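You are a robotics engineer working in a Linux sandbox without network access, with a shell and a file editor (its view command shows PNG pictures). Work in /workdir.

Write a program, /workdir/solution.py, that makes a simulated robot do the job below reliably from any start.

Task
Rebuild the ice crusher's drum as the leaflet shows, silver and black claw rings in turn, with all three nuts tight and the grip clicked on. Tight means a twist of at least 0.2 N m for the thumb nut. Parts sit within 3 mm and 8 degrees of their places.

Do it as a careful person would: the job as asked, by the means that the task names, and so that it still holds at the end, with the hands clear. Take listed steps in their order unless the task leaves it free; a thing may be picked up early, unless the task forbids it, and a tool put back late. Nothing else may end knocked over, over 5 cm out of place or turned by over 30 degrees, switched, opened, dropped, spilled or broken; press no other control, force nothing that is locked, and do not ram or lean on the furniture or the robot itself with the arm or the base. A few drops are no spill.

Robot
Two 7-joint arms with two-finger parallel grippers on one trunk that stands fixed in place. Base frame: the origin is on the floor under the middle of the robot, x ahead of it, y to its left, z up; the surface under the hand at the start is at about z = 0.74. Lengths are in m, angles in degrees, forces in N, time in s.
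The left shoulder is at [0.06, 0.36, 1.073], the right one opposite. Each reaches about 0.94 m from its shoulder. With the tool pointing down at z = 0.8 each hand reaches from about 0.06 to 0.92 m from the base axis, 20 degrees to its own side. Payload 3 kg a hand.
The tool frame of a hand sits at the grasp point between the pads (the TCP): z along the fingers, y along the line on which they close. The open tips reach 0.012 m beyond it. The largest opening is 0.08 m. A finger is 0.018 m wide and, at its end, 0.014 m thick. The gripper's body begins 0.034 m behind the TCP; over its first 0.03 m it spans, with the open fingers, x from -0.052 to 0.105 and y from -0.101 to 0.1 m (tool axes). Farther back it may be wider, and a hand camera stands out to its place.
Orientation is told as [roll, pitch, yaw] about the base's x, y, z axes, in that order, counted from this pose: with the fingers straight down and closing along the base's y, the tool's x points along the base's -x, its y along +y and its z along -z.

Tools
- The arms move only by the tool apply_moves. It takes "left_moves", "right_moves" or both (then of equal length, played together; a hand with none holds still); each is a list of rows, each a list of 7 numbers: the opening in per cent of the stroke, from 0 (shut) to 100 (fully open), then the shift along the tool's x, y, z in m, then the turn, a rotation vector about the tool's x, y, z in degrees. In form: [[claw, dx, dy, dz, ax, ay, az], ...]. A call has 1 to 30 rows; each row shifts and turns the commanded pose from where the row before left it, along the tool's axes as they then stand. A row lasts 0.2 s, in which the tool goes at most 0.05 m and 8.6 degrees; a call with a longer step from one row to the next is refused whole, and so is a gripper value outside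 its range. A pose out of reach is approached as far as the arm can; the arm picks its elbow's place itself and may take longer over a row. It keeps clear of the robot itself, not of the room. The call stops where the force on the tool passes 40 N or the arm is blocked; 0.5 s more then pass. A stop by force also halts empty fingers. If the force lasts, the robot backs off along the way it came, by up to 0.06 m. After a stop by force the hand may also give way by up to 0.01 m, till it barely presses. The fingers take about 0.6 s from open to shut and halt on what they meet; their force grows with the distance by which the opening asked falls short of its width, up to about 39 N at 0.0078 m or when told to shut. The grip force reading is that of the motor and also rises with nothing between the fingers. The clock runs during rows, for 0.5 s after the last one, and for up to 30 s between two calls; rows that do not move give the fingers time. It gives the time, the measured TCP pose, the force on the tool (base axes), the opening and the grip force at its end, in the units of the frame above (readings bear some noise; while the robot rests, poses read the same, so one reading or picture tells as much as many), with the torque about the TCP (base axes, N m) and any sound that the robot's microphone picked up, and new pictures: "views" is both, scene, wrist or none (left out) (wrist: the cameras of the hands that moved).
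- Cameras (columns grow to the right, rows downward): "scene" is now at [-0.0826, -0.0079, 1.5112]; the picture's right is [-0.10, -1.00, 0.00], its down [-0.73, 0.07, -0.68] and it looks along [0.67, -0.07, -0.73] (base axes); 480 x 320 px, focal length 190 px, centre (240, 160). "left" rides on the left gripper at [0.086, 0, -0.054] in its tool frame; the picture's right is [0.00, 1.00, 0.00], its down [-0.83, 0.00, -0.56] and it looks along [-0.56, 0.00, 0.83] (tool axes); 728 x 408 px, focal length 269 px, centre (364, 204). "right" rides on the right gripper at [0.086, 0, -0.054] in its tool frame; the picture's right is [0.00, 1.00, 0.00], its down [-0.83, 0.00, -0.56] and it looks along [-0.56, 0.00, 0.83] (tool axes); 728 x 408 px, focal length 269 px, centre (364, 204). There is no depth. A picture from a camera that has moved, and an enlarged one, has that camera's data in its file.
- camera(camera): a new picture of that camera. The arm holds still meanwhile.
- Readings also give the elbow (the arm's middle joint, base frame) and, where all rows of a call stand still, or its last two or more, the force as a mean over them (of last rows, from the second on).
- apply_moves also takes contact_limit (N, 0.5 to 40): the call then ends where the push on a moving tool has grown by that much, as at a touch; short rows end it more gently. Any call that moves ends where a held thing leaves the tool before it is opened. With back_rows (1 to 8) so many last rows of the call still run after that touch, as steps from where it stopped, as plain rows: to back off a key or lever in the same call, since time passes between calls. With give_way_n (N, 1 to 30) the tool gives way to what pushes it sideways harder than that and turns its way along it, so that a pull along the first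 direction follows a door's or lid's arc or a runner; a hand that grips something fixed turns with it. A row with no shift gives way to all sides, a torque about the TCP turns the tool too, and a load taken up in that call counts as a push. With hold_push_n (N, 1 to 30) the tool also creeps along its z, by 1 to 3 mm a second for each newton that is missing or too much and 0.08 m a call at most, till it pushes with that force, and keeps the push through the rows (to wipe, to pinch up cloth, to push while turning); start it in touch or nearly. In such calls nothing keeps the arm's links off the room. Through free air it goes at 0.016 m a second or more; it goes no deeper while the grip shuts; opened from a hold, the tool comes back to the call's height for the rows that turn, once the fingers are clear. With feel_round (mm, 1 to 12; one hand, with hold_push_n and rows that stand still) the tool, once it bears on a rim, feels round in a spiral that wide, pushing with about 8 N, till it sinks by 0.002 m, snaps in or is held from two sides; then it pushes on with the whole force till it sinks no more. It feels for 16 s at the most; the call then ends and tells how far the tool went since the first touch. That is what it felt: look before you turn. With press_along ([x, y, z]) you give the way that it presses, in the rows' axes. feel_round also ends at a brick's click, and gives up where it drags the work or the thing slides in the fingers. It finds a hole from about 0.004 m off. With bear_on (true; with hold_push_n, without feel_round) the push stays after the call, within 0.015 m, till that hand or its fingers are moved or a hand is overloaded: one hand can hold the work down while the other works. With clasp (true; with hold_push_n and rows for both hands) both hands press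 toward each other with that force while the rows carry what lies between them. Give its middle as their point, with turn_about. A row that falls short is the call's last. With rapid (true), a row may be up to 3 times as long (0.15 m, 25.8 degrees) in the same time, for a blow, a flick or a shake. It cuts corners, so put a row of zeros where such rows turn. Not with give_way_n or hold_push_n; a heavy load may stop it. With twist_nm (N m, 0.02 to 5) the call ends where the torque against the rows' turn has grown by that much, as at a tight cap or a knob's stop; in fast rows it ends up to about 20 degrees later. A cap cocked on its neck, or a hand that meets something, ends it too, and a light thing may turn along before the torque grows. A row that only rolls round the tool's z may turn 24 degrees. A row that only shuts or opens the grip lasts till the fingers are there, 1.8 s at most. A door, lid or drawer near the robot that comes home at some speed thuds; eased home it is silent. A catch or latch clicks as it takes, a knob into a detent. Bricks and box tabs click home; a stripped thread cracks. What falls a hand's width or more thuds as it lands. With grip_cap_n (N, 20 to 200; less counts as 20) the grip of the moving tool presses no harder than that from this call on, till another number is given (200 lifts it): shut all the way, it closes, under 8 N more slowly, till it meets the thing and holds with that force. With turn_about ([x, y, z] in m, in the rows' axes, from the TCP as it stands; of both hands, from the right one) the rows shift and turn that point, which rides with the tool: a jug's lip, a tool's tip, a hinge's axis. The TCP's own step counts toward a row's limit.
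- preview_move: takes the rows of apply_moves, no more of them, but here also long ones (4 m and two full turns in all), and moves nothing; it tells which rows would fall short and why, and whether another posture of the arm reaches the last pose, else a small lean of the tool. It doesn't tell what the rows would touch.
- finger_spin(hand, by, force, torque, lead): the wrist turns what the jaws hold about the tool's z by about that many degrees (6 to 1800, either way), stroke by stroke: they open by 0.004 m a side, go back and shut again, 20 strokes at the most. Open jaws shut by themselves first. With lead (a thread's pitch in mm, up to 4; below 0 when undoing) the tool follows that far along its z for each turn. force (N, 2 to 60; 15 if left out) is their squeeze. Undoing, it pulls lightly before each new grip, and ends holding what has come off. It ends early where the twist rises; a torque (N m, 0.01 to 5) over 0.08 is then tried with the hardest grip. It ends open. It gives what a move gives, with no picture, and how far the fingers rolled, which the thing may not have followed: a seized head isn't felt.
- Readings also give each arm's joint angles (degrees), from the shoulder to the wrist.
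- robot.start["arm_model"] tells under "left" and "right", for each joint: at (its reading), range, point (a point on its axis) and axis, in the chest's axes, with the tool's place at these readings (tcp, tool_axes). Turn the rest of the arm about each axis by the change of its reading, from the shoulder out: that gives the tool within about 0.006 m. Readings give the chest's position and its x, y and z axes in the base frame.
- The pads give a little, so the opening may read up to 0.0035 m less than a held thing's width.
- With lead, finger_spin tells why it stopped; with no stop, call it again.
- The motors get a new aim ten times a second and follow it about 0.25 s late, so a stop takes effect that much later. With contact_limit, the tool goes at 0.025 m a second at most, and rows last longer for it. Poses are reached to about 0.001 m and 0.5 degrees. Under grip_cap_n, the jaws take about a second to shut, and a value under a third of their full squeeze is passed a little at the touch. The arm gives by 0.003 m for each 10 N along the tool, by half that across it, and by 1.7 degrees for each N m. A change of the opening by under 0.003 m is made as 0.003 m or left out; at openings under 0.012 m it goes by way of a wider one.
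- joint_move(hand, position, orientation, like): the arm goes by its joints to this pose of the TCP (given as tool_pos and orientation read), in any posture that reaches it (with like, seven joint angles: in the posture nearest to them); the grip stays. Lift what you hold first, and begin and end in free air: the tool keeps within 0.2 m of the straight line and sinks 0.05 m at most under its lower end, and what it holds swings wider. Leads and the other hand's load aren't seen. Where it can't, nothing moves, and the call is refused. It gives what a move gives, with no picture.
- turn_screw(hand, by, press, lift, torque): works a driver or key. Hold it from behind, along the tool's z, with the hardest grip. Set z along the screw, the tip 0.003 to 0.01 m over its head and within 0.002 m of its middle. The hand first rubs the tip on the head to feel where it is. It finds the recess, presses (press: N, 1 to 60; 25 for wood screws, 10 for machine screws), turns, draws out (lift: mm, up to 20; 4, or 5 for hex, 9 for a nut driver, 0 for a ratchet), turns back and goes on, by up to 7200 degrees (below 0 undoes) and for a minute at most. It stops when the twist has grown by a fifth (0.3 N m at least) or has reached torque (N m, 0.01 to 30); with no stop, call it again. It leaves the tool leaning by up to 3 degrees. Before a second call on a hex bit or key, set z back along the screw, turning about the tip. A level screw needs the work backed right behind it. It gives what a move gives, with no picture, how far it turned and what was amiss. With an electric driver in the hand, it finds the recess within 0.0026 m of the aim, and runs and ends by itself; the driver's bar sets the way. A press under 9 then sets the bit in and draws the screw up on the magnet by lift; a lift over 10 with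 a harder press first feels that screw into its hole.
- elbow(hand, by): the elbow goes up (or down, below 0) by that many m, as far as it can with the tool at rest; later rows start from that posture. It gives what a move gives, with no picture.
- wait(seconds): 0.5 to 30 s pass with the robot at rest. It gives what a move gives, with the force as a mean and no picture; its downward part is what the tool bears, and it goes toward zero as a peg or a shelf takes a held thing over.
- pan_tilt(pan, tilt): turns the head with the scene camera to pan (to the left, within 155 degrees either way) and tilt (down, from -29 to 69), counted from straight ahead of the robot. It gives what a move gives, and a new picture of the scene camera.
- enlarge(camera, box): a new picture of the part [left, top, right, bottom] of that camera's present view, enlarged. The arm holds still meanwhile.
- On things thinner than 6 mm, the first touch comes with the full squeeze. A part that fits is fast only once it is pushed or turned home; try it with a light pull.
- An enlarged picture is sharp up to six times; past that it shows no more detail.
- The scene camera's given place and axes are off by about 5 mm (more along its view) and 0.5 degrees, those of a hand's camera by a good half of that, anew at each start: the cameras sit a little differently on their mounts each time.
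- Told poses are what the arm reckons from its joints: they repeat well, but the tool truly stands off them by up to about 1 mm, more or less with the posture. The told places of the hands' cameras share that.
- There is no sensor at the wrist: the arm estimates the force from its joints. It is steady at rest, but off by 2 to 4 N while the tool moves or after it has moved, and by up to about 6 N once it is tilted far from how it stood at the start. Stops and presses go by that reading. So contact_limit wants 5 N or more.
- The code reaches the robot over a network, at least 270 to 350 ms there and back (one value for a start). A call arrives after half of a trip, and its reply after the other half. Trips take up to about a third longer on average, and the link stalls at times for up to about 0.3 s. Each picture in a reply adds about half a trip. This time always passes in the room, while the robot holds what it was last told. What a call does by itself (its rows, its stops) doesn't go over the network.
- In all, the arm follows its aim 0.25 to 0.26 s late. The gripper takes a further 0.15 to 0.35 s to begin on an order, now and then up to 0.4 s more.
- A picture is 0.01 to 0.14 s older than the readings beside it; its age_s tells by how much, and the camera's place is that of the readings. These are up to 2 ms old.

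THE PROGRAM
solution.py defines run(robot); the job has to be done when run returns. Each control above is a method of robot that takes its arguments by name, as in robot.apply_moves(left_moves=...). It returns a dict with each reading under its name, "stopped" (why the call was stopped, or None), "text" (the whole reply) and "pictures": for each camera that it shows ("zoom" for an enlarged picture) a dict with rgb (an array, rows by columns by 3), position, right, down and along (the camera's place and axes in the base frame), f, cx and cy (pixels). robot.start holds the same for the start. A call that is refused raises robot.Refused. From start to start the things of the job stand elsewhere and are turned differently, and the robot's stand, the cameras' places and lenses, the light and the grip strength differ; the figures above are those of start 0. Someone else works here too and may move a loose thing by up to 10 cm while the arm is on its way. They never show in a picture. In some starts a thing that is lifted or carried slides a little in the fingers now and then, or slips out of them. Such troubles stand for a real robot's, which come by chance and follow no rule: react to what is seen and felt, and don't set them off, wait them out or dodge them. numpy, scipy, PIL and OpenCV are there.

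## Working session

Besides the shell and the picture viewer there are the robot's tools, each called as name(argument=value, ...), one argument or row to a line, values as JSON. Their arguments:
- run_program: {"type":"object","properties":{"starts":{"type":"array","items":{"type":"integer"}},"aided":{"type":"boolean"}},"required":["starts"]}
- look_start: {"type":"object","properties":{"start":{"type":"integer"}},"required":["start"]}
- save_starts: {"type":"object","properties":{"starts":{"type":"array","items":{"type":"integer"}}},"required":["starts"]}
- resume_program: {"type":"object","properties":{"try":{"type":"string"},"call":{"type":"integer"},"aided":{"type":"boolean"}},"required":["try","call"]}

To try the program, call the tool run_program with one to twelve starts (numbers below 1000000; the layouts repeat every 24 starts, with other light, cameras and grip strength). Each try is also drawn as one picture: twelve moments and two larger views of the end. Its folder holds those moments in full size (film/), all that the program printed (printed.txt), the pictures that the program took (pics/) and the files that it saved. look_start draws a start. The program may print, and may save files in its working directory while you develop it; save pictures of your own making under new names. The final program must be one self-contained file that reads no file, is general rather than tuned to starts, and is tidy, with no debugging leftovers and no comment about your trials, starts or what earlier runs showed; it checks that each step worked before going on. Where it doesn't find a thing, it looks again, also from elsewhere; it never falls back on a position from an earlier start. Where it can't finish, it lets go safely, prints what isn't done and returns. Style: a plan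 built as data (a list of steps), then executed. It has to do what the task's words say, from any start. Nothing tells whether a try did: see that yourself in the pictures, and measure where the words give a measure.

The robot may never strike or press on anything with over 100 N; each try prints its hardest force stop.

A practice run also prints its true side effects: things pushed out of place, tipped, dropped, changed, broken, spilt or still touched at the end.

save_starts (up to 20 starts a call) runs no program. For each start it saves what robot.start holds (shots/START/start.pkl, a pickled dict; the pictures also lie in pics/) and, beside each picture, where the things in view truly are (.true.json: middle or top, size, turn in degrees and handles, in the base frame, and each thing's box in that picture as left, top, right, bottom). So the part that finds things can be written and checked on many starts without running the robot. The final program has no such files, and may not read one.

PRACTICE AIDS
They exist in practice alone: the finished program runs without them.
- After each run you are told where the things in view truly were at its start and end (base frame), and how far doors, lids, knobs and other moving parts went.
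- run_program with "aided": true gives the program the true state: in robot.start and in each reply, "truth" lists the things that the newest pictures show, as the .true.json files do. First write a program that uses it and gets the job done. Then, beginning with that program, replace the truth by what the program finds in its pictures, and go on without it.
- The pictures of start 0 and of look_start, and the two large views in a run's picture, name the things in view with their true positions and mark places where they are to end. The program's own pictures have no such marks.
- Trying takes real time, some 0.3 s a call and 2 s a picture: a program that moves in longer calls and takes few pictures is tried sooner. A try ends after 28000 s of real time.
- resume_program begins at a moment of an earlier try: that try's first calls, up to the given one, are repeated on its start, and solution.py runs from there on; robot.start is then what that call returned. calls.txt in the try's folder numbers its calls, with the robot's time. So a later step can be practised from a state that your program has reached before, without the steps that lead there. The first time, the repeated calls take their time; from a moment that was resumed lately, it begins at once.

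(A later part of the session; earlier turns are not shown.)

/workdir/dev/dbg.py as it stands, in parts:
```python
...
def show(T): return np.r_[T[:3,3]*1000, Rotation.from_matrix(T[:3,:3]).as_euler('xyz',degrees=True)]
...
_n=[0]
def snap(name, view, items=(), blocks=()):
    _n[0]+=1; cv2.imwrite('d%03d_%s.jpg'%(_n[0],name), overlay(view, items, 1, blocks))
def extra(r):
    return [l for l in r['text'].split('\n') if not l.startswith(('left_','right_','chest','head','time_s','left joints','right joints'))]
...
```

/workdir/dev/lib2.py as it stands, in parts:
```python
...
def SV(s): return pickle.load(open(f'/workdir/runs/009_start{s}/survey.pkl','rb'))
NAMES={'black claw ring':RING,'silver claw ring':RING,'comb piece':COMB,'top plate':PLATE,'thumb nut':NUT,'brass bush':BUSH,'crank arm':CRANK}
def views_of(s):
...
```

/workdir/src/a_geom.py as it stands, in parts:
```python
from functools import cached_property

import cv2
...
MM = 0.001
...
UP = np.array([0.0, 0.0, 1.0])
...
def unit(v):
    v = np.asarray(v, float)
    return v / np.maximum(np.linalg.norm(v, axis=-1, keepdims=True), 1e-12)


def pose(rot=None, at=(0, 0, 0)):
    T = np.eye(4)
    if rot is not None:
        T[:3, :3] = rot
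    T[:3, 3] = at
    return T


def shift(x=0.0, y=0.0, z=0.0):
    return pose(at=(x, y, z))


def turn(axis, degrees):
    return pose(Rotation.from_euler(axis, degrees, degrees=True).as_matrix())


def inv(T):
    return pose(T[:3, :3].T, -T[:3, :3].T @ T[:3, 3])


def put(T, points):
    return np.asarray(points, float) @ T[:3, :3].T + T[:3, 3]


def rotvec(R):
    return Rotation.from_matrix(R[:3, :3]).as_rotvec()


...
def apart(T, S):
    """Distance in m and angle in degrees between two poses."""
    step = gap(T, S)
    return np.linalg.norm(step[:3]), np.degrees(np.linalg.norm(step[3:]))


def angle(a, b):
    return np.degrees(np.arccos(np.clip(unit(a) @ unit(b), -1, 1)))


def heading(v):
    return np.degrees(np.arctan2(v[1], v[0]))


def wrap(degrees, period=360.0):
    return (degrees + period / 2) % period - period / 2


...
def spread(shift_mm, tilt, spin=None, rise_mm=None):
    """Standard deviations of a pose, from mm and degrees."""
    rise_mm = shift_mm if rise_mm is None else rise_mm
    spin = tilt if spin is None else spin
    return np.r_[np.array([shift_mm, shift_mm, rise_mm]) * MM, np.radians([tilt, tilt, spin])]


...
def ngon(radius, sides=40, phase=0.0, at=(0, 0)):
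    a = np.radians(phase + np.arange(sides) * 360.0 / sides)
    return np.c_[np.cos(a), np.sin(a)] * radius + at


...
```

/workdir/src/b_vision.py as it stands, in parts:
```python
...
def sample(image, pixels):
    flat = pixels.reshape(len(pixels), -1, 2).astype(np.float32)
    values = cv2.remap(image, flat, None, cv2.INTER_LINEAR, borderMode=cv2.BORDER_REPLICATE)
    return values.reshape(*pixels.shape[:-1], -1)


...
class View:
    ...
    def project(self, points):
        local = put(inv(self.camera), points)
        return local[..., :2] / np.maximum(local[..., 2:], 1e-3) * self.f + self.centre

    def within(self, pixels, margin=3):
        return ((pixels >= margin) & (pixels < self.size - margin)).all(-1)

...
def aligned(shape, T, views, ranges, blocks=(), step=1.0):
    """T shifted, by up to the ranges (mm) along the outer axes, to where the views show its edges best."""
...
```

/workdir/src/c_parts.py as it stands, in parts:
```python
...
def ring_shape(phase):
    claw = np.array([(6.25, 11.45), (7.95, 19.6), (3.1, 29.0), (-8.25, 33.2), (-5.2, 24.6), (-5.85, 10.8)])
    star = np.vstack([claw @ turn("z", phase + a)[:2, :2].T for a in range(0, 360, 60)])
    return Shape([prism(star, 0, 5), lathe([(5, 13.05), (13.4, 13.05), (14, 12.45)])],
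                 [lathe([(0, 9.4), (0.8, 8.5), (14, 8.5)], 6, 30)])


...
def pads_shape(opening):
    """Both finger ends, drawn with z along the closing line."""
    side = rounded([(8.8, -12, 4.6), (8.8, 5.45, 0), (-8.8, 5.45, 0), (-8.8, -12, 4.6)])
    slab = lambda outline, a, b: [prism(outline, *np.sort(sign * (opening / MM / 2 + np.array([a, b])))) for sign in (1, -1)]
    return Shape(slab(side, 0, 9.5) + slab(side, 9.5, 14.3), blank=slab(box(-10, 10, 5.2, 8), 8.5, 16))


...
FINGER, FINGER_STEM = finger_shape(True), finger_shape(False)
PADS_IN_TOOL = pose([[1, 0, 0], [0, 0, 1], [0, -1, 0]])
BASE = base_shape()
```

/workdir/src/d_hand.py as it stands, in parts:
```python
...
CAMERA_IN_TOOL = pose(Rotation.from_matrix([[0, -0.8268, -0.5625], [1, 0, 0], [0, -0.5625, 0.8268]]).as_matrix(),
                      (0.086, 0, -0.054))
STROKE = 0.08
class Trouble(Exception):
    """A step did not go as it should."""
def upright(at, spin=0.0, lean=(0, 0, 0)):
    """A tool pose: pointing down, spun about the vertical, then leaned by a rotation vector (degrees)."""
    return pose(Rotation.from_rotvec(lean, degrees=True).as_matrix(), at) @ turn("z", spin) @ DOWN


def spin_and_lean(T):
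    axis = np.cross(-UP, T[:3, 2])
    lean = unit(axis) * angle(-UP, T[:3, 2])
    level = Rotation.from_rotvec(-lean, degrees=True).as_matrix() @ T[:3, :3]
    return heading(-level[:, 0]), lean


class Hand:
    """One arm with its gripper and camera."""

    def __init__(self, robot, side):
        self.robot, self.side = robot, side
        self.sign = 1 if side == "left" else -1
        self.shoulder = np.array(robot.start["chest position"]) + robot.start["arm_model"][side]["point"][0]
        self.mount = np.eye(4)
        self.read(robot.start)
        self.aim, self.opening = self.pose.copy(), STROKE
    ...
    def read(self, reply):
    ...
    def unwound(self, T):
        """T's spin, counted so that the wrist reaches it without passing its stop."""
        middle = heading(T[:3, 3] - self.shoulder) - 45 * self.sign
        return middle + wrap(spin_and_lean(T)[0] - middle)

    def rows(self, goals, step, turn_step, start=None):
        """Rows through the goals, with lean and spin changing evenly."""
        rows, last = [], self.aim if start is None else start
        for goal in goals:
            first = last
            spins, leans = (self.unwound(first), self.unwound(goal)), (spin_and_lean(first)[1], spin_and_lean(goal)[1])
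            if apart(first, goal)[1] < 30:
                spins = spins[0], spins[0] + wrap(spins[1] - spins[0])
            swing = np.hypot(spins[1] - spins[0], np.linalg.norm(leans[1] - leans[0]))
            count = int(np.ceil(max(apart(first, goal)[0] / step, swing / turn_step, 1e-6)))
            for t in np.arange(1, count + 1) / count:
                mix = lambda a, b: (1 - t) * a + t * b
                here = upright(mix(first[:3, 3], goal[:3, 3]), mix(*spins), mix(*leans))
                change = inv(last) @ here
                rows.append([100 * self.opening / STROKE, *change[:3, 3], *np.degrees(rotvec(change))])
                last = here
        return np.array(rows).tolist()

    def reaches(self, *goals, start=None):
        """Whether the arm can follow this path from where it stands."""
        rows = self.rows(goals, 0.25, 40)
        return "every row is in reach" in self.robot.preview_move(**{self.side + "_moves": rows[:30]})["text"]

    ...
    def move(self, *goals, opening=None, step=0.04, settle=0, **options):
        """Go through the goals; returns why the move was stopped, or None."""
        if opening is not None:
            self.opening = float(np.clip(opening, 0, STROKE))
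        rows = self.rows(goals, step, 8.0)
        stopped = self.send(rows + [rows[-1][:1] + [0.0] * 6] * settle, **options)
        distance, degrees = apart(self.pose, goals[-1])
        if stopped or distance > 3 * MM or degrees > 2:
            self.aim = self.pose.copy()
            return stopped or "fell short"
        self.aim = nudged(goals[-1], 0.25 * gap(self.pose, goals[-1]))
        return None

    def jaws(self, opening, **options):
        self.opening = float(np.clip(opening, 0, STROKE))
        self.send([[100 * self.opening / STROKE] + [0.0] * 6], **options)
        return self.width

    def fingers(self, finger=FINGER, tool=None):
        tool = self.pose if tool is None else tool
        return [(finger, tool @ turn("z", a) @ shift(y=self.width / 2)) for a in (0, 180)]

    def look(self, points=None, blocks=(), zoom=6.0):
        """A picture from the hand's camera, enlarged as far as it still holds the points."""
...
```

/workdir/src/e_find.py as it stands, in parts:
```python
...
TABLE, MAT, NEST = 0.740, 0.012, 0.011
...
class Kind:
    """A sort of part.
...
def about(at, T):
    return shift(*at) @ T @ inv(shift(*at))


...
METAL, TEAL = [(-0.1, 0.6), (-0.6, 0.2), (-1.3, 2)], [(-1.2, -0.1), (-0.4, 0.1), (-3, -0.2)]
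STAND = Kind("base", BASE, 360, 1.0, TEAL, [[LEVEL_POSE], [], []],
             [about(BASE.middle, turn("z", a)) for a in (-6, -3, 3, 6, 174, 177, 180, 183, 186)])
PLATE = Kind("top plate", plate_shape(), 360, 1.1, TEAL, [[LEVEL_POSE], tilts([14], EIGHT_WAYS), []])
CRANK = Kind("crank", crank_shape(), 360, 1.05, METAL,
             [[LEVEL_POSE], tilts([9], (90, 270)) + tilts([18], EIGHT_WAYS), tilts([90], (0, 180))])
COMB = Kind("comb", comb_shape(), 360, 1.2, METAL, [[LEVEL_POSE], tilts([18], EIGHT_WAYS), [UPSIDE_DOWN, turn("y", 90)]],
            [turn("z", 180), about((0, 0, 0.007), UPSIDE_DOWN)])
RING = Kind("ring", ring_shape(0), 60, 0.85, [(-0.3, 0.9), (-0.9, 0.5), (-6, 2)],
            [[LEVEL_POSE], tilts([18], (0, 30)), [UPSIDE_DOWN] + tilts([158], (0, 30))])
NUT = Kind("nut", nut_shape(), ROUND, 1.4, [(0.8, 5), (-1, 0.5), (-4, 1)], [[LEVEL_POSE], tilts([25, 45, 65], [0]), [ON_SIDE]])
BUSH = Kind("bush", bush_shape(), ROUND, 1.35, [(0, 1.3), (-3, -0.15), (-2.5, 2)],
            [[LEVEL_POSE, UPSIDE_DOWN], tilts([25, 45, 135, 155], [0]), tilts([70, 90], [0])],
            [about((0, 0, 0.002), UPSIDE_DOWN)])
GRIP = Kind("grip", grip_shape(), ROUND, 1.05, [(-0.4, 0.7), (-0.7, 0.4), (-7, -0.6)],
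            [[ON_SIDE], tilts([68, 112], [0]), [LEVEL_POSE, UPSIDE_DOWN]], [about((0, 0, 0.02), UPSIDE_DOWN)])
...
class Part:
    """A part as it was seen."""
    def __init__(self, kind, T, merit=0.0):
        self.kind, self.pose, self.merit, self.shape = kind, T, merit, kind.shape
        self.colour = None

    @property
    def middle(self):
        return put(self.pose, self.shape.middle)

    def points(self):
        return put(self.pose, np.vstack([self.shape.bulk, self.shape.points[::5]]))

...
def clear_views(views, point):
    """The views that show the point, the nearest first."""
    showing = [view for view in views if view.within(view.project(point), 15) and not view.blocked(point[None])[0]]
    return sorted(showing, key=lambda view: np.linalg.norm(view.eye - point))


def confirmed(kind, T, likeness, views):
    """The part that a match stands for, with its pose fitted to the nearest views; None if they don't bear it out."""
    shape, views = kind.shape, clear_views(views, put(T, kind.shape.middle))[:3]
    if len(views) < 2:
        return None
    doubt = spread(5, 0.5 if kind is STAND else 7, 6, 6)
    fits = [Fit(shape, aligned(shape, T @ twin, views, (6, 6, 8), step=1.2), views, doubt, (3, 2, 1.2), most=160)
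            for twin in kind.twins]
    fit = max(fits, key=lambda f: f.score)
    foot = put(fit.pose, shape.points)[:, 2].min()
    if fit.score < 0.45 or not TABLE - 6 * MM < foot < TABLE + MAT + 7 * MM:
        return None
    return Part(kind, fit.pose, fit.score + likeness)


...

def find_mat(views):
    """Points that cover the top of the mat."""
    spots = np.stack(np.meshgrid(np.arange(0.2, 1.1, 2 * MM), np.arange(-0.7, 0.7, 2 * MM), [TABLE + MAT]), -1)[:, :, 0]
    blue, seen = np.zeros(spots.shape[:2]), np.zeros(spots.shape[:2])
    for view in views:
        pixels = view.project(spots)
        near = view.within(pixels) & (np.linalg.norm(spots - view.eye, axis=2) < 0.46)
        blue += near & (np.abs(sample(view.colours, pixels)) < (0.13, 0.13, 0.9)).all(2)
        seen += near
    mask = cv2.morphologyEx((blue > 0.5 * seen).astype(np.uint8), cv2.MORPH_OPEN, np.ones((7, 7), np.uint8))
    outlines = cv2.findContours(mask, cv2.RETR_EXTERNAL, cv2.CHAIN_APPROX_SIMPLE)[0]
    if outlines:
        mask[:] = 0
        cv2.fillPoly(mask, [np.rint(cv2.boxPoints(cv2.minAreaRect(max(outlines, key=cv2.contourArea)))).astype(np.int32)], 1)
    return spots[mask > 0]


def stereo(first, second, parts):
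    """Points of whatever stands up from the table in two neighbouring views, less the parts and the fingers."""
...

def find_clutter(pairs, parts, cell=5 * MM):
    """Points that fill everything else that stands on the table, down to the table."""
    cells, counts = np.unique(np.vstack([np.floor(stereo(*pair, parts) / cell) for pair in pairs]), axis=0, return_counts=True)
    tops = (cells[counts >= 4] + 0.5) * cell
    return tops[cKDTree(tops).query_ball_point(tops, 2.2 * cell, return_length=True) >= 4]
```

```bash
cd /workdir && python3 - <<'E'
s=open('src/e_find.py').read()
# colour of rings, level-first fits, carving
s=s.replace('''    return Part(kind, fit.pose, fit.score + likeness)
''','''    part = Part(kind, fit.pose, fit.score + likeness)
    if kind is RING:
        part.dye(min(part.shade(view) for view in showing[:8]) < -1.6)
    return part
''')
s=s.replace('''    shape, views = kind.shape, clear_views(views, put(T, kind.shape.middle))[:3]
    if len(views) < 2:
        return None
    doubt = spread(5, 0.5 if kind is STAND else 7, 6, 6)
    fits = [Fit(shape, aligned(shape, T @ twin, views, (6, 6, 8), step=1.2), views, doubt, (3, 2, 1.2), most=160)
            for twin in kind.twins]
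    fit = max(fits, key=lambda f: f.score)
''','''    shape, showing = kind.shape, clear_views(views, put(T, kind.shape.middle))
    if len(showing) < 2:
        return None
    views = [showing[0], *showing[1:5][-2:]]
    fit = best_lie(shape, [T @ twin for twin in kind.twins], views, (6, 6, 8), (3, 2, 1.2), kind is not STAND)
''')
s=s.replace('''def confirmed(''','''def levelled(shape, T):
    """T turned about the shape's middle till its axis is upright or level, whichever is nearer."""
    axis = T[:3, 2]
    aim = unit(axis * (1, 1, 0) if abs(axis[2]) < 0.7 else axis * UP)
    return about(put(T, shape.middle), pose(Rotation.align_vectors([aim], [axis])[0].as_matrix())) @ T


def best_lie(shape, starts, views, ranges, reaches, may_tilt=True):
    """The best fit from any of the starts. A tilted pose has to fit clearly better than a level one."""
    def fitted(T, tilt):
        start = aligned(shape, T, views, ranges, step=reaches[0] / 2.5)
        return Fit(shape, start, views, spread(5, tilt, 6, ranges[2] + 1), reaches, most=200)

    free = max((fitted(T, 7 if may_tilt else 0.4) for T in starts), key=lambda fit: fit.score)
    level = levelled(shape, free.pose)
    if apart(level, free.pose)[1] > 16:
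        return free
    return max(fitted(level, 0.4), free, key=lambda fit: fit.score - 0.05 * (fit is free))


def confirmed(''')
s=s.replace('''    def points(self):''','''    def shade(self, view):
        """How bright a ring's claws are against the mat."""
        claws = ngon(0.021, 6, 27 + 30 * (self.shape is SILVER)) @ np.eye(2, 3) + 0.004 * UP
        return np.median(sample(view.colours, view.project(put(self.pose, claws)))[:, 2])

    def dye(self, black):
        """Make this a black or a silver ring: their claws stand differently to the bore."""
        shape = BLACK if black else SILVER
        if shape is not self.shape:
            self.pose, self.shape = self.pose @ turn("z", 30), shape

    def points(self):''')
s=s.replace("        self.colour = None\n","")
s=s.replace('RING = Kind("ring", ring_shape(0),','RING = Kind("ring", BLACK,')
s=s.replace('STAND = Kind(','SILVER, BLACK = ring_shape(30), ring_shape(0)\nSTAND = Kind(')
s=s.replace('''        blue += near & (np.abs(sample(view.colours, pixels)) < (0.13, 0.13, 0.9)).all(2)
''','''        blue += near & on_blue(view, pixels)
''')
s=s.replace('''def find_mat(views):''','''def on_blue(view, pixels):
    return (np.abs(sample(view.colours, pixels)) < (0.13, 0.13, 0.9)).all(-1)


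def find_mat(views):''')
a=s.index("def find_clutter")
s=s[:a]+'''def find_clutter(pairs, parts, mat, cell=5 * MM):
    """Points on everything else that stands on the table. The mat's own smooth face gives only false ones."""
    seen = [np.unique(np.floor(stereo(*pair, parts) / cell), axis=0, return_counts=True) for pair in pairs]
    clouds = [(cells[counts >= 3] + 0.5) * cell for cells, counts in seen]
    points = np.unique(np.vstack(clouds), axis=0)
    witnesses = sum(cKDTree(cloud).query(points)[0] < 2.5 * cell for cloud in clouds if len(cloud))
    neighbours = cKDTree(points).query_ball_point(points, 4 * cell, return_length=True)
    see_through = sum(view.within(view.project(points)) & on_blue(view, view.project(points)) for view, _ in pairs)
    off_mat = cKDTree(mat[:, :2]).query(points[:, :2])[0] > cell
    return points[off_mat & (see_through < 2) & ((witnesses >= 2) & (neighbours >= 6) | (neighbours >= 30))]
'''
s=s.replace("for view, _ in pairs)","for view, _ in pairs)").replace("    return (np.abs(sample(view.colours, pixels))","    return (np.abs(sample(view.colours, pixels))")
open('src/e_find.py','w').write(s)

s=open('src/d_hand.py').read()
s=s.replace('''class Hand:
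''','''BODY = np.array([(-22, 22, -101, 101, -64, -34), (-32, 32, -104, 104, -130, -64), (-53, -22, -16, 16, -90, -44),
                 (22, 69, -22, 22, -110, -50), (69, 105, -22, 22, -110, -36), (-50, 50, -50, 50, -230, -110)]) * MM
FINGER_BOXES = np.array([(-9, 9, 0, 14.5, -6, 9), (-6, 6, 0, 14.5, 9, 12), (-10, 10, 7, 21, -14, -5),
                         (-11, 11, 10, 27, -36, -14)]) * MM


def hand_boxes(opening):
    """The hand as boxes in its tool frame, each a lower and an upper corner."""
    finger = FINGER_BOXES + np.array([0, 0, 1, 1, 0, 0]) * opening / 2
    boxes = np.vstack([BODY, finger, finger[:, [0, 1, 3, 2, 4, 5]] * (1, 1, -1, -1, 1, 1)])
    return boxes[:, ::2], boxes[:, 1::2]


def clearance(tool, opening, points, sweep=0.0):
    """How far the points keep from a hand that has come so far along its axis; below 0 inside it."""
    low, high = hand_boxes(opening)
    low = low - (0, 0, sweep)
    local = put(inv(tool), points)
    local = local[(np.abs(local - (0.026, 0, -0.1)) < (0.11, 0.135, 0.14 + sweep)).all(1)]
    if not len(local):
        return 0.03
    beyond = np.maximum(low - local[:, None], local[:, None] - high)
    return min(0.03, (np.linalg.norm(np.maximum(beyond, 0), axis=2) + np.minimum(beyond.max(2), 0)).min())


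def hand_points(opening, spacing=5 * MM):
    """Points that fill the hand, in its tool frame."""
    grids = [np.meshgrid(*[np.linspace(a, b, int((b - a) / spacing) + 2) for a, b in zip(*corners)])
             for corners in zip(*hand_boxes(opening))]
    return np.vstack([np.stack(grid, -1).reshape(-1, 3) for grid in grids])


class Hand:
''')
s=s.replace('''    def reaches(self, *goals, start=None):
        """Whether the arm can follow this path from where it stands."""
        rows = self.rows(goals, 0.25, 40)
''','''    def strain(self, T):
        """How near the wrist's stop this pose is: 0 in mid range, 1 at the stop."""
        return abs(self.unwound(T) - heading(T[:3, 3] - self.shoulder) + 45 * self.sign) / 164

    def reaches(self, *goals):
        """Whether the arm can follow this path from where it stands."""
        rows = self.rows(goals, 0.3, 45)
''')
s=s.replace("def rows(self, goals, step, turn_step, start=None):","def rows(self, goals, step, turn_step):").replace("rows, last = [], self.aim if start is None else start","rows, last = [], self.aim")
s+='''
    def look_at(self, shape, T, margin=6 * MM, blocks=()):
        corners = np.stack(np.meshgrid(*zip(shape.low - margin, shape.high + margin)), -1).reshape(-1, 3)
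        return self.look(put(T, corners), blocks)

    def calibrate(self):
        """Find how the camera truly sits on the hand from a picture of the finger ends; tells whether that worked."""
        pads = pads_shape(self.jaws(0.036))
        self.mount = np.eye(4)
        view = self.look_at(pads, self.pose @ PADS_IN_TOOL, 10 * MM)
        view.camera, view.blocks = CAMERA_IN_TOOL, self.fingers(FINGER_STEM, np.eye(4))
        starts = [aligned(pads, shift(*CAMERA_IN_TOOL[:3, 2] * depth) @ PADS_IN_TOOL, [view], (12, 10, 0), step=0.5)
                  for depth in np.arange(-15, 16, 2.5) * MM]
        fit = max((Fit(pads, start, [view], spread(4, 0.3), (1.5, 0.7, 0.4), prior=PADS_IN_TOOL, most=300)
                   for start in starts), key=lambda f: f.score)
        self.mount = inv(CAMERA_IN_TOOL) @ PADS_IN_TOOL @ inv(fit.pose) @ CAMERA_IN_TOOL
        return fit.score > 0.55
'''
open('src/d_hand.py','w').write(s)
s=open('src/a_geom.py').read()
s=s.replace("from functools import cached_property\n","import heapq\nfrom functools import cached_property\nfrom typing import NamedTuple\n")
open('src/a_geom.py','w').write(s)
E
cat > src/f_grasp.py <<'E'


# ---------------------------------------------------------------- grasps

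class Grasp(NamedTuple):
    tool: np.ndarray    # in the part's frame
    width: float
    lean: float         # between the tool's axis and the part's
    cost: float


def pinches(centre, width, spins, cost=0.0, backs=(3, 5, 7, 8, 9.5)):
    """Grasps on two opposite faces: spun about the part's axis, leaned about the closing line, and drawn back (mm)."""
    return [Grasp(upright(np.array(centre) * MM, spin) @ turn("y", lean) @ shift(z=-back * MM), width * MM, abs(lean),
                  cost + 0.03 * back)
            for spin in spins for lean in range(-165, 181, 15) for back in backs]


ALL_ROUND, ALONG_X, ALONG_Y = range(0, 360, 15), (90, 270), (0, 180)
GRASPS = {
    RING: pinches((0, 0, 11.5), 26.1, ALL_ROUND, backs=(7, 8)),
    COMB: (pinches((0, -22, 7), 16, ALONG_X) + pinches((0, 27, 7), 16, ALONG_X, 0.3)
           + pinches((0, -28, 7), 16, ALONG_X, 0.5) + pinches((0, 0, 7), 76, ALONG_Y, 2.0)),
    PLATE: (pinches((22, 0, 5), 40, ALONG_Y) + pinches((0, 0, 5), 40, ALONG_Y, 0.5)
            + pinches((47, 30, 5), 18, ALONG_X, 1.0) + pinches((47, -30, 5), 18, ALONG_X, 1.0)),
    BUSH: pinches((0, 0, 6.5), 28, ALL_ROUND, backs=(5, 7.5, 9.5)),
    NUT: pinches((0, 0, 6), 26.7, ALL_ROUND, backs=(5, 8, 9.5)),
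    CRANK: (pinches((-30, 0, 4.5), 15.4, ALONG_Y) + pinches((-50, 0, 4.5), 16.2, ALONG_Y, 0.4)
            + pinches((0, 0, 9), 24, ALL_ROUND, 0.6, (5, 8))),
    GRIP: (pinches((0, 0, 13), 22, ALL_ROUND, backs=(3.3, 5)) + pinches((0, 0, 20), 22, ALL_ROUND, 0.3, (3.3, 5))
           + pinches((0, 0, 29), 22, ALL_ROUND, 0.1, (3.3, 5))),
}


def crowding(tool, opening, hazards):
    """The cost of bringing the open hand to this pose. A hazard is points, a margin and a cost per mm inside it."""
    return sum(weight * max(0.0, margin - clearance(tool, opening, points, 0.06)) / MM for points, margin, weight in hazards)


def cheapest(options, surcharge):
    """Options (cost, ...) in the order of their cost plus a surcharge, which is worked out only where needed."""
    heap = [(option[0], number, False) for number, option in enumerate(options)]
    heapq.heapify(heap)
    while heap:
        cost, number, whole = heapq.heappop(heap)
        if whole:
            yield cost, *options[number][1:]
        else:
            heapq.heappush(heap, (cost + surcharge(*options[number][1:]), number, True))
E
cat > src/g_job.py <<'E'


# ---------------------------------------------------------------- the plan

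class Step(NamedTuple):
    name: str
    kind: Kind
    shape: Shape
    seat: np.ndarray    # where the part ends, in the base's frame
    tip: float          # the top of the post that it goes on
    threaded: float     # the height from which the post guides it home
    finish: str


def level_steps(level):
    colour, shape = (("silver", SILVER), ("black", BLACK))[level % 2]
    return [Step(f"{colour} ring {level + 1}", RING, shape, shift(z=0.014 * level), 0.1375, 0.102, "slide"),
            Step(f"comb {level + 1}", COMB, COMB.shape, shift(0.047, 0, 0.014 * level), 0.1055, 0.095, "slide")]


PLAN = [
    *(step for level in range(6) for step in level_steps(level)),
    Step("top plate", PLATE, PLATE.shape, shift(z=0.084), 0.1375, 0.097, "slide"),
    Step("bush", BUSH, BUSH.shape, shift(z=0.094), 0.1375, 0.100, "slide"),
    Step("first rod nut", NUT, NUT.shape, shift(0.047, 0.030, 0.094), 0.1055, 0.096, "screw"),
    Step("second rod nut", NUT, NUT.shape, shift(0.047, -0.030, 0.094), 0.1055, 0.096, "screw"),
    Step("crank", CRANK, CRANK.shape, shift(z=0.1075), 0.1375, 0.112, "slide"),
    Step("thumb nut", NUT, NUT.shape, shift(z=0.1255), 0.1375, 0.1275, "screw"),
    Step("grip", GRIP, GRIP.shape, shift(-0.080, 0, 0.1165), 0.137, 0.119, "click"),
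]
MOST_LEAN = {"slide": 30, "screw": 0, "click": 0}
TRAVEL, STAND_OFF, HOVER, SHAFT = 0.955, 0.06, 0.035, 0.1375


# ---------------------------------------------------------------- the job

def raised(T, height=TRAVEL):
    return shift(z=max(0.0, height - T[2, 3])) @ T


class Job:
    """Both hands, and what they know of the table."""

    def __init__(self, robot):
        self.robot, self.hands = robot, [Hand(robot, "left"), Hand(robot, "right")]
        self.base, self.loose, self.done = None, [], []
        self.mat = self.clutter = np.zeros((0, 3))

    # ------------------------------------------------------------ moving about

    def other(self, hand):
        return self.hands[hand is self.hands[0]]

    def route(self, hand, start, goal):
        """Up, across and down to the goal, swinging toward the robot if something tall stands in the way."""
        first, last = raised(start), raised(goal)
        tall = self.clutter[self.clutter[:, 2] > TRAVEL - 0.05]
        for pull in (0.0, 0.06, 0.12):
            turns = [shift(-pull) @ first, shift(-pull) @ last]
            if all(clearance(T, STROKE, tall) > 0.02 for T in hand.path(*turns, 0.04, 15)[:-1]):
                break
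        return [first, *turns, last, goal]

    def go(self, hand, goal, opening=None):
        """Bring a hand to a pose in free air, with the other one out of its way."""
        self.park(self.other(hand))
        self.travel(hand, goal, opening)

    def travel(self, hand, goal, opening=None):
        path = [goal] if apart(hand.aim, goal)[0] < 0.02 > 0 and apart(hand.aim, goal)[1] < 10 else self.route(hand, hand.aim, goal)
        stopped = hand.move(*path, opening=opening, settle=1)
        if stopped:
            raise Trouble(f"the {hand.side} hand was stopped on its way: {stopped}")

    def park(self, hand):
        rest = upright((0.40, 0.42 * hand.sign, 1.03))
        if apart(hand.aim, rest)[0] > 0.02:
            self.travel(hand, rest)

    # ------------------------------------------------------------ looking

    def calibrate(self):
        for hand in self.hands:
            for x, lean in ((0.45, 20), (0.35, 30), (0.50, 10)):
                self.go(hand, upright((x, 0.22 * hand.sign, 1.0), lean=(0, lean, 0)))
                if hand.calibrate():
                    break
            else:
                raise Trouble(f"the {hand.side} camera does not show its fingers")

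    def survey(self, offset=0.0):
        """Look the table over with both hand cameras; find the base, the loose parts, the mat and the clutter."""
        rows = []
        for hand in self.hands:
            for x, lean, order in ((0.44, 20, -1), (0.64, 15, 1)):
                rows.append([])
                for y in (0.10, 0.17, 0.24, 0.31)[::order]:
                    tool = upright((0, 0, 0), lean=(0, lean, 0))
                    eye = np.array([x - abs(offset), (y + offset) * hand.sign, 1.08])
                    self.go(hand, shift(*(eye - (tool @ CAMERA_IN_TOOL)[:3, 3])) @ tool, STROKE)
                    rows[-1].append(hand.look())
        views = [view for row in rows for view in row]
        wanted = {} if self.done else {STAND: 1}
        for kind in (PLATE, CRANK, COMB, RING, NUT, GRIP, BUSH):
            wanted[kind] = sum(step.kind is kind for step in PLAN[len(self.done):])
        found = find_parts(views, wanted, self.built() if self.done else [])
        self.loose = [part for part in found if part.kind is not STAND]
        self.base = next((part.pose for part in found if part.kind is STAND), self.base)
        self.mat = find_mat(views)
        if self.base is None or not len(self.mat):
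            raise Trouble("the base is not to be seen")
        self.clutter = find_clutter([pair for row in rows for pair in zip(row, row[1:])], self.loose + self.built(), self.mat)

    def built(self):
        parts = [Part(STAND, self.base)] + [Part(step.kind, self.base @ step.seat) for step in self.done]
        for part, step in zip(parts[1:], self.done):
            part.shape = step.shape
        return parts

    def blocks(self, but=None):
        return [(part.shape, part.pose) for part in self.built() if part.kind is not but]

    def inspect(self, hand, part):
        """Measure a loose part from near by. Raises Trouble where it is no longer there."""
        view = hand.look_at(part.shape, part.pose, 0.012, self.blocks())
        fit = best_lie(part.shape, [part.pose @ twin for twin in part.kind.twins], [view], (9, 9, 0), (2.5, 1.5, 0.7, 0.4))
        if fit.score < 0.4:
            self.loose.remove(part)
            raise Trouble(f"the {part.kind.name} is not where it was seen")
        part.pose = fit.pose

    def in_hand(self, hand, shape, held):
        """The pose, in the tool's frame, of the part that was last known to be held so."""
        view = hand.look_at(shape, hand.pose @ held, 0.008, self.blocks())
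        fit = Fit(shape, view.tool @ held, [view], spread(2, 4))
        if fit.score < 0.6:
            starts = [view.tool @ turn("y", a) @ held @ turn("z", b) for a in (0, -10, 10, -20, 20) for b in (0, -10, 10)]
            fit = max([fit] + [Fit(shape, aligned(shape, T, [view], (6, 6, 4)), [view], spread(3, 6), most=200) for T in starts],
                      key=lambda f: f.score)
        if fit.score < 0.3:
            raise Trouble("the part is not to be seen in the hand")
        return inv(view.tool) @ fit.pose

    def find_base(self, hand, blocks):
        """Measure the base's posts as this hand sees them from where it is."""
        blocks = self.blocks(but=STAND) + blocks
        low = 0.014 * sum(step.kind is RING for step in self.done) - 0.014
        view = hand.look(put(self.base, [(x, y, z) for x in (-0.03, 0.07) for y in (-0.045, 0.045) for z in (low, 0.14)]), blocks)
        fit = Fit(BASE, aligned(BASE, self.base, [view], (4, 4, 0), step=0.5), [view], spread(2, 0.25, 0.7, 1.0), (1.5, 0.7, 0.4))
        if fit.score > 0.35:
            self.base = levelled(BASE, fit.pose)
        return fit.pose if fit.score > 0.35 else self.base

    # ------------------------------------------------------------ picking up

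    def hazards(self, part):
        """What the hand has to keep off while it takes this part."""
        near = lambda points, reach: points[np.linalg.norm(points[:, :2] - part.middle[:2], axis=1) < reach]
        table = np.stack(np.meshgrid(*[np.arange(-0.16, 0.16, 0.006)] * 2, [0]), -1).reshape(-1, 3) + (*part.middle[:2], TABLE)
        ground = np.vstack([table, near(self.mat, 0.06), near(self.mat[::11], 0.16)])
        foot = part.points()[:, 2].min()
        ground[:, 2] += np.clip(wrap(foot - TABLE, MAT), -2 * MM, 2 * MM)
        others = np.vstack([p.points()[::3] for p in self.loose + self.built() if p is not part])
        nest = put(self.base, [(x, y, -0.004) for x in np.arange(-0.066, 0.082, 0.004) for y in np.arange(-0.06, 0.061, 0.004)])
        clutter = near(self.clutter, 0.2)
        low = clutter[:, 2] < TABLE + 0.04
        return [(ground, 1.5 * MM, 3.0), (part.points(), 1.5 * MM, 1.0), (near(np.vstack([others, nest]), 0.2), 4 * MM, 0.6),
                (clutter[low], 5 * MM, 0.3), (clutter[~low], 0.016, 0.25), (clutter[~low], 6 * MM, 0.8)]

    def seated(self, step, hand, held, near):
        """The tool's pose with the part on its seat, turned as its symmetry allows to suit the wrist."""
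        period = max(step.kind.period, 15)
        tools = [self.base @ step.seat @ turn("z", a) @ inv(held) for a in np.arange(0, 360, period)]
        return min(tools, key=lambda T: hand.strain(T) ** 2 + abs(hand.unwound(T) - hand.unwound(near)) / 1000
                   + max(0.0, -T[0, 2]))

    def release_height(self, tool, opening):
        """How far above this pose the hand has to stay to keep off what is built."""
        points = np.vstack([part.points() for part in self.built()])
        points = points[points[:, 2] > tool[2, 3] - 0.03]
        return next(rise for rise in np.arange(0, 0.2, MM) if clearance(shift(z=rise) @ tool, opening, points) > 1.5 * MM)

    def choose(self, step, parts):
        """The part, hand, grasp and opening that serve best; the grasp may be one that needs changing afterwards."""
        options, hazards, costs = [], {part: self.hazards(part) for part in parts}, {}
        for part in parts:
            for grasp in GRASPS[step.kind]:
                tool = part.pose @ grasp.tool
                tilt = angle(tool[:3, 2], -UP)
                if tilt < 48:
                    cost = grasp.cost + tilt / 25 + (4 if grasp.lean > MOST_LEAN[step.finish] else grasp.lean / 30)
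                    options += [(cost + extra + 4 * max(0, -hand.sign * tool[1, 3]) + hand.strain(tool) ** 4, part, hand, grasp,
                                 min(STROKE, grasp.width + play))
                                for hand in self.hands if hand.strain(tool) < 0.95 for play, extra in ((0.012, 0), (0.007, 0.4))]

        def surcharge(part, hand, grasp, opening):
            key = part, id(grasp), opening
            if key not in costs:
                costs[key] = crowding(part.pose @ grasp.tool, opening, hazards[part])
            if grasp.lean > MOST_LEAN[step.finish]:
                return costs[key]
            return costs[key] + 2 * hand.strain(self.seated(step, hand, inv(grasp.tool), part.pose @ grasp.tool)) ** 6

        for _, (cost, part, hand, grasp, opening) in zip(range(60), cheapest(options, surcharge)):
            tool = part.pose @ grasp.tool
            path = [raised(tool @ shift(z=-STAND_OFF)), tool, raised(tool)]
            if grasp.lean <= MOST_LEAN[step.finish]:
                seat = self.seated(step, hand, inv(grasp.tool), tool)
                rise = self.release_height(seat, grasp.width + 0.006)
                if step.seat[2, 3] + rise > step.threaded:
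                    continue
                path += [shift(z=SHAFT + HOVER - step.seat[2, 3]) @ seat, shift(z=rise) @ seat]
            if cost < 30 and hand.reaches(*path):
                return part, hand, grasp, opening
        raise Trouble(f"no way to take the {step.kind.name}")

    def pick(self, step):
        """Take a part for this step. Returns the hand, the grasp and the part's pose in the tool's frame."""
        parts = [part for part in self.loose if part.shape is step.shape]
        if not parts:
            raise Trouble(f"no {step.name} is to be seen")
        for _ in range(3):
            part, hand, grasp, opening = self.choose(step, parts)
            planned = part.pose @ grasp.tool
            self.go(hand, planned @ shift(z=-STAND_OFF), max(opening, 0.045))
            self.inspect(hand, part)
            tool, parts = part.pose @ grasp.tool, [part]
            if apart(tool, planned)[0] < 0.008 and apart(tool, planned)[1] < 7:
                break
        hand.move(tool @ shift(z=-0.04), opening=opening, settle=1)
        stopped = hand.move(tool, contact_limit=8, step=0.01, settle=1)
        self.loose.remove(part)
        if stopped and apart(hand.pose, tool)[0] > 3 * MM:
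            raise Trouble(f"the fingers met something above the {step.kind.name}")
        held = inv(hand.pose) @ part.pose
        if not -4 * MM < hand.jaws(0) - grasp.width < 2.5 * MM:
            raise Trouble(f"the {step.kind.name} is not between the fingers")
        hand.move(tool @ shift(z=-0.01), shift(z=0.01) @ tool @ shift(z=-0.04), step=0.02)
        return hand, grasp, held

    # ------------------------------------------------------------ putting in place

    def hover(self, step, hand, held):
        """Carry the part over its post and measure both. Returns the tool's pose with the part on its seat."""
        seat = self.seated(step, hand, held, hand.pose)
        part = seat @ held
        self.go(hand, shift(z=SHAFT + HOVER - step.seat[2, 3] - step.shape.low[2]) @ seat)
        held = self.in_hand(hand, step.shape, held)
        base = self.find_base(hand, [(step.shape, hand.pose @ held)])
        spin = heading((inv(base @ step.seat) @ seat @ held)[:3, 0])
        return base @ step.seat @ turn("z", spin - wrap(spin, step.kind.period)) @ inv(held), held

    def slide(self, step, hand, held):
        """Thread the part on its post, lower it as far as the hand can go, and let it slide home."""
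        for _ in range(3):
            seat, held = self.hover(step, hand, held)
            at = lambda height: shift(z=height - step.seat[2, 3]) @ seat
            opening = hand.width + 0.006
            hand.move(at(max(step.tip - step.shape.low[2], step.threaded) + 0.005), step=0.02, contact_limit=12)
            hand.move(shift(z=self.release_height(seat, opening) + 0.5 * MM) @ seat, step=0.005, contact_limit=8, settle=1)
            if (inv(self.base) @ hand.pose @ held)[2, 3] < step.threaded + 1.5 * MM:
                hand.jaws(opening)
                hand.move(at(SHAFT + HOVER), settle=1)
                return
        raise Trouble(f"the {step.name} does not go on")

    def check(self, step, hand):
        """Look whether the part sits on its seat."""
        T = self.base @ step.seat
        view = hand.look_at(step.shape, T, 0.008, self.blocks())
        fit = Fit(step.shape, T, [view], spread(1, 1, 2, 1.5), (2, 1, 0.5))
        if fit.score < 0.35 or apart(fit.pose, T)[0] > 3 * MM:
            raise Trouble(f"the {step.name} is not on its seat")

    def do(self, step):
        hand, grasp, held = self.pick(step)
        getattr(self, step.finish)(step, hand, held)
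        self.check(step, hand)
        self.done.append(step)
E
python3 - <<'E'
s=open('/workdir/src/d_hand.py').read()
a=s.index("    def rows(self"); b=s.index("    def strain(")
s=s[:a]+'''    def path(self, first, last, step, turn_step):
        """Poses from the first to the last, with lean and spin changing evenly."""
        spins, leans = (self.unwound(first), self.unwound(last)), (spin_and_lean(first)[1], spin_and_lean(last)[1])
        distance, degrees = apart(first, last)
        if degrees < 30:
            spins = spins[0], spins[0] + wrap(spins[1] - spins[0])
        swing = np.hypot(spins[1] - spins[0], np.linalg.norm(leans[1] - leans[0]))
        count = int(np.ceil(max(distance / step, swing / turn_step) - 1e-6))
        mix = lambda ends, t: (1 - t) * ends[0] + t * ends[1]
        return [upright(mix((first[:3, 3], last[:3, 3]), t), mix(spins, t), mix(leans, t))
                for t in np.linspace(0, 1, count + 1)[1:]]

    def rows(self, goals, step, turn_step):
        poses = [self.aim]
        for goal in goals:
            poses += self.path(poses[-1], goal, step, turn_step)
        changes = [inv(a) @ b for a, b in zip(poses, poses[1:])] or [np.eye(4)]
        return np.array([[100 * self.opening / STROKE, *T[:3, 3], *np.degrees(rotvec(T))] for T in changes]).tolist()

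'''+s[b:]
s=s.replace("rows = self.rows(goals, step, 8.0)","rows = self.rows(goals, step, 7.0)")
open('/workdir/src/d_hand.py','w').write(s)
s=open('/workdir/src/g_job.py').read()
s=s.replace("""        path = [goal] if apart(hand.aim, goal)[0] < 0.02 > 0 and apart(hand.aim, goal)[1] < 10 else self.route(hand, hand.aim, goal)
""","""        distance, degrees = apart(hand.aim, goal)
        path = [goal] if distance < 0.02 and degrees < 10 else self.route(hand, hand.aim, goal)
""")
open('/workdir/src/g_job.py','w').write(s)
E
cat > dev/trace.py <<'E'

# ---- tracing (dev only)
_log=[]; _Fit=Fit; _fits=[]
class Fit(_Fit):
    def __init__(s,*a,**k):
        super().__init__(*a,**k); _fits.append(s); del _fits[:-60]
def _now(job): return max(h.reply['time_s'] for h in job.hands)
def _wrap(cls,name,after):
    f=getattr(cls,name)
    def g(self,*a,**k):
        del _fits[:]
        try: r=f(self,*a,**k)
        except Trouble as t:
            if name in ('inspect','in_hand','check'): after(self,None,*a,**k)
            raise
        after(self,r,*a,**k); return r
    setattr(cls,name,g)
def _best(T=None):
    c=[f for f in _fits if T is not None and np.allclose(f.pose,T)]
    return c[-1] if c else max(_fits,key=lambda f:f.score)
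def _snapfit(n,f): snap(n,f.views[0],[(f.shape,f.pose)])
def _ins(j,r,hand,part,*a):
    f=_best(part.pose); _snapfit('inspect',f); print('  inspect %.2f'%f.score,show(f.pose),'shade %.2f'%part.shade(f.views[0]) if part.kind is RING else '')
def _inh(j,r,hand,shape,held,*a):
    f=_best(); _snapfit('inhand',f); print('  inhand %.2f'%f.score,show(inv(f.views[0].tool@held)@f.pose),'w %.1f'%(hand.width*1000))
def _fb(j,r,hand,*a):
    f=_best(); _snapfit('base',f); print('  base %.2f'%f.score,show(f.pose))
def _ck(j,r,step,hand,*a):
    f=_best(); _snapfit('check',f); print('  check %.2f'%f.score,show(inv(j.base@step.seat)@f.pose))
def _ch(j,r,step,*a):
    part,hand,g,o=r; T=part.pose@g.tool; sp,ln=spin_and_lean(T)
    print('%.0fs %s: %s at'%(_now(j),step.name,hand.side),T[:3,3]*1000,'spin %.0f'%sp,ln[:2],'in part',g.tool[:3,3]*1000,'lean',g.lean,'open %.0f'%(o*1000),'crowd %.1f'%crowding(T,o,j.hazards(part)))
def _sv(j,r,*a,**k):
    print('survey %.0fs'%_now(j),show(j.base),' '.join('%s%s:%d'%(p.kind.name[:4],'S' if p.shape is SILVER else '',p.merit*100) for p in j.loose))
    im=np.full((640,1200,3),255,np.uint8); px=lambda p:(int((0.6-p[1])*1000),int((1.0-p[0])*1000))
    for p in j.mat: cv2.circle(im,px(p),1,(255,230,210),-1)
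    for p in j.clutter[np.argsort(j.clutter[:,2])]: cv2.circle(im,px(p),3,cv2.applyColorMap(np.uint8([[min(255,(p[2]-0.74)*1500)]]),cv2.COLORMAP_TURBO)[0,0].tolist(),-1)
    for q in j.loose+j.built():
        for p in q.points(): cv2.circle(im,px(p),1,(150,150,150) if q.shape is SILVER else (0,0,0),-1)
    _n[0]+=1; cv2.imwrite('d%03d_map.jpg'%_n[0],im)
def _cal(h,r): f=_best(); _snapfit('pads',f); print('mount',h.side,show(h.mount),'%.2f'%f.score)
for n,a in (('inspect',_ins),('in_hand',_inh),('find_base',_fb),('check',_ck),('choose',_ch),('survey',_sv)): _wrap(Job,n,a)
_wrap(Hand,'calibrate',_cal)
_calls=[0]; _read=Hand.read
def _rd(h,reply):
    _read(h,reply)
    if reply.get('stopped') or 'thud' in reply['text'] or 'click' in reply['text'] or 'crack' in reply['text']:
        print('   !',h.side[0],'%.0fs'%reply['time_s'],h.pose[:3,3]*1000,'F',h.force,'w %.1f'%(h.width*1000),' '.join(extra(reply))[:260])
    return reply
Hand.read=_rd
_fp=find_parts
def find_parts(views,*a,**k):
    _n[0]+=1; pickle.dump([(v.rgb,v.camera,v.told,v.f,v.centre) for v in views],open('d%03d_views.pkl'%_n[0],'wb')); return _fp(views,*a,**k)
def save_state(j,tag):
    S=dict(base=j.base,done=len(j.done),mat=j.mat.astype(np.float32),clutter=j.clutter.astype(np.float32),loose=[(p.kind.name,p.pose,p.shape is SILVER) for p in j.loose],
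      hands=[{k:v for k,v in vars(h).items() if k not in('robot','reply')} for h in j.hands],t=_now(j))
    pickle.dump(S,open('state_%s.pkl'%tag,'wb'))
def load_state(robot,S):
    j=Job.__new__(Job); j.robot=robot; j.hands=[]; KN={k.name:k for k in GRASPS}
    for d in S['hands']:
        h=Hand.__new__(Hand); vars(h).update(d); h.robot=robot; h.reply={'time_s':S['t']}; j.hands.append(h)
    j.base,j.done,j.mat,j.clutter,j.loose=S['base'],PLAN[:S['done']],S['mat'].astype(float),S['clutter'].astype(float),[]
    for n,T,sv in S['loose']:
        p=Part(KN[n],T); p.shape=SILVER if sv else p.shape; j.loose.append(p)
    return j
E
cat > dev/mk.sh <<'E'
#!/bin/bash
# dev build: sources + tracing + experiment; optional 2nd arg = state pickle to embed as STATE
cd /workdir; cat src/a_geom.py src/b_vision.py src/c_parts.py src/d_hand.py src/e_find.py src/f_grasp.py src/g_job.py dev/dbg.py dev/trace.py > solution.py
if [ -n "$2" ]; then python3 -c "
import base64,zlib,sys
print('import base64,zlib\nSTATE=pickle.loads(zlib.decompress(base64.b64decode(%r)))'%base64.b64encode(zlib.compress(open('$2','rb').read())))" >> solution.py; fi
cat dev/$1 >> solution.py; python3 -c "import solution"
E
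cat > dev/e3.py <<'E'
def run(robot):
    j=Job(robot); j.calibrate(); j.survey(); save_state(j,'00')
    for step in PLAN[:13]:
        j.do(step); save_state(j,'%02d'%len(j.done))
E
time dev/mk.sh e3.py
```

```text
real	0m0.745s
user	0m0.851s
sys	0m0.069s
```

run_program(
  starts=[4],
  aided=true,
)

```text
start 4: the program crashed; ended at 217 s after 118 calls; force stops 0; side effects: none; picture: runs/010_start4/film.png
truly, at the start (base frame, m): silver claw ring middle [0.554, 0.28, 0.759], turned -33.0 degrees; comb piece middle [0.562, -0.259, 0.759], turned -87.0 degrees; black claw ring middle [0.651, 0.09, 0.759], turned 109.0 degrees; comb piece middle [0.564, -0.331, 0.759], turned -94.0 degrees; silver claw ring middle [0.784, 0.301, 0.759], turned 130.0 degrees; comb piece middle [0.464, -0.312, 0.747], turned 55.0 degrees; black claw ring middle [0.524, 0.162, 0.759], turned 63.0 degrees; comb piece middle [0.668, -0.331, 0.759], turned -88.0 degrees; silver claw ring middle [0.78, 0.193, 0.759], turned -99.0 degrees; comb piece middle [0.772, -0.259, 0.759], turned -86.0 degrees; black claw ring middle [0.668, 0.189, 0.759], turned 93.0 degrees; comb piece middle [0.774, -0.331, 0.759], turned -93.0 degrees; top plate middle [0.763, -0.179, 0.757], turned -90.0 degrees; brass bush middle [0.469, -0.086, 0.751], turned -117.0 degrees; crank arm middle [0.513, 0.01, 0.766], turned -133.0 degrees; thumb nut middle [0.584, -0.143, 0.758], turned 3.0 degrees
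truly, at the end (base frame, m): silver claw ring middle [0.554, 0.28, 0.759], turned -33.0 degrees; comb piece middle [0.562, -0.259, 0.759], turned -87.0 degrees; black claw ring middle [0.651, 0.09, 0.759], turned 109.0 degrees; comb piece middle [0.564, -0.331, 0.759], turned -94.0 degrees; silver claw ring middle [0.784, 0.301, 0.759], turned 130.0 degrees; comb piece middle [0.464, -0.312, 0.747], turned 55.0 degrees; black claw ring middle [0.524, 0.162, 0.759], turned 63.0 degrees; comb piece middle [0.668, -0.331, 0.759], turned -88.0 degrees; silver claw ring middle [0.708, -0.035, 0.773], turned -91.0 degrees; comb piece middle [0.772, -0.259, 0.759], turned -86.0 degrees; black claw ring middle [0.668, 0.189, 0.759], turned 93.0 degrees; comb piece middle [0.774, -0.331, 0.759], turned -93.0 degrees; top plate middle [0.763, -0.179, 0.757], turned -90.0 degrees; brass bush middle [0.469, -0.086, 0.751], turned -117.0 degrees; crank arm middle [0.513, 0.01, 0.766], turned -133.0 degrees; thumb nut middle [0.584, -0.143, 0.758], turned 3.0 degrees
mount left [ 2.59 -2.61 -2.89  0.17  0.09 -0.02] 0.77
mount right [-0.64 -1.03  3.81  0.   -0.15  0.25] 0.85
survey 54s [707.93 -35.87 765.2   -0.06  -0.09 -90.08] bush:56 nut:45 nut:40 nut:34 top :31 comb:30 comb:30 ringS:29 cran:28 ringS:28 comb:22 ring:22 ring:21 ring:18 comb:18 comb:16 comb:15 ringS:15 grip:5
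54s silver ring 1: left at [780.38 192.47 770.51] spin -53 [0.06 0.06] in part [ 0.   0.  18.5] lean 0 open 38 crowd 0.0
  inspect 0.69 [779.78 191.95 751.24  -0.26   0.17  81.8 ] shade 0.23
  inhand 0.75 [ 0.13 -0.26  0.5   0.    0.22 15.67] w 23.8
  base 0.73 [707.37 -35.88 765.37   0.1   -0.12 -89.94]
  check 0.67 [-0.17  0.09  0.98  0.17 -0.18 -0.12]
Traceback (most recent call last):
  File "solution.py", line 1327, in run
    j.do(step); save_state(j,'%02d'%len(j.done))
    ~~~~^^^^^^
  File "solution.py", line 1226, in do
    hand, grasp, held = self.pick(step)
                        ~~~~~~~~~^^^^^^
  File "solution.py", line 1173, in pick
    part, hand, grasp, opening = self.choose(step, parts)
                                 ~~~~~~~~~~~^^^^^^^^^^^^^
  File "solution.py", line 1270, in g
    try: r=f(self,*a,**k)
           ~^^^^^^^^^^^^^
  File "solution.py", line 1165, in choose
    raise Trouble(f"no way to take the {step.kind.name}")
<run_path>.Trouble: no way to take the comb
```

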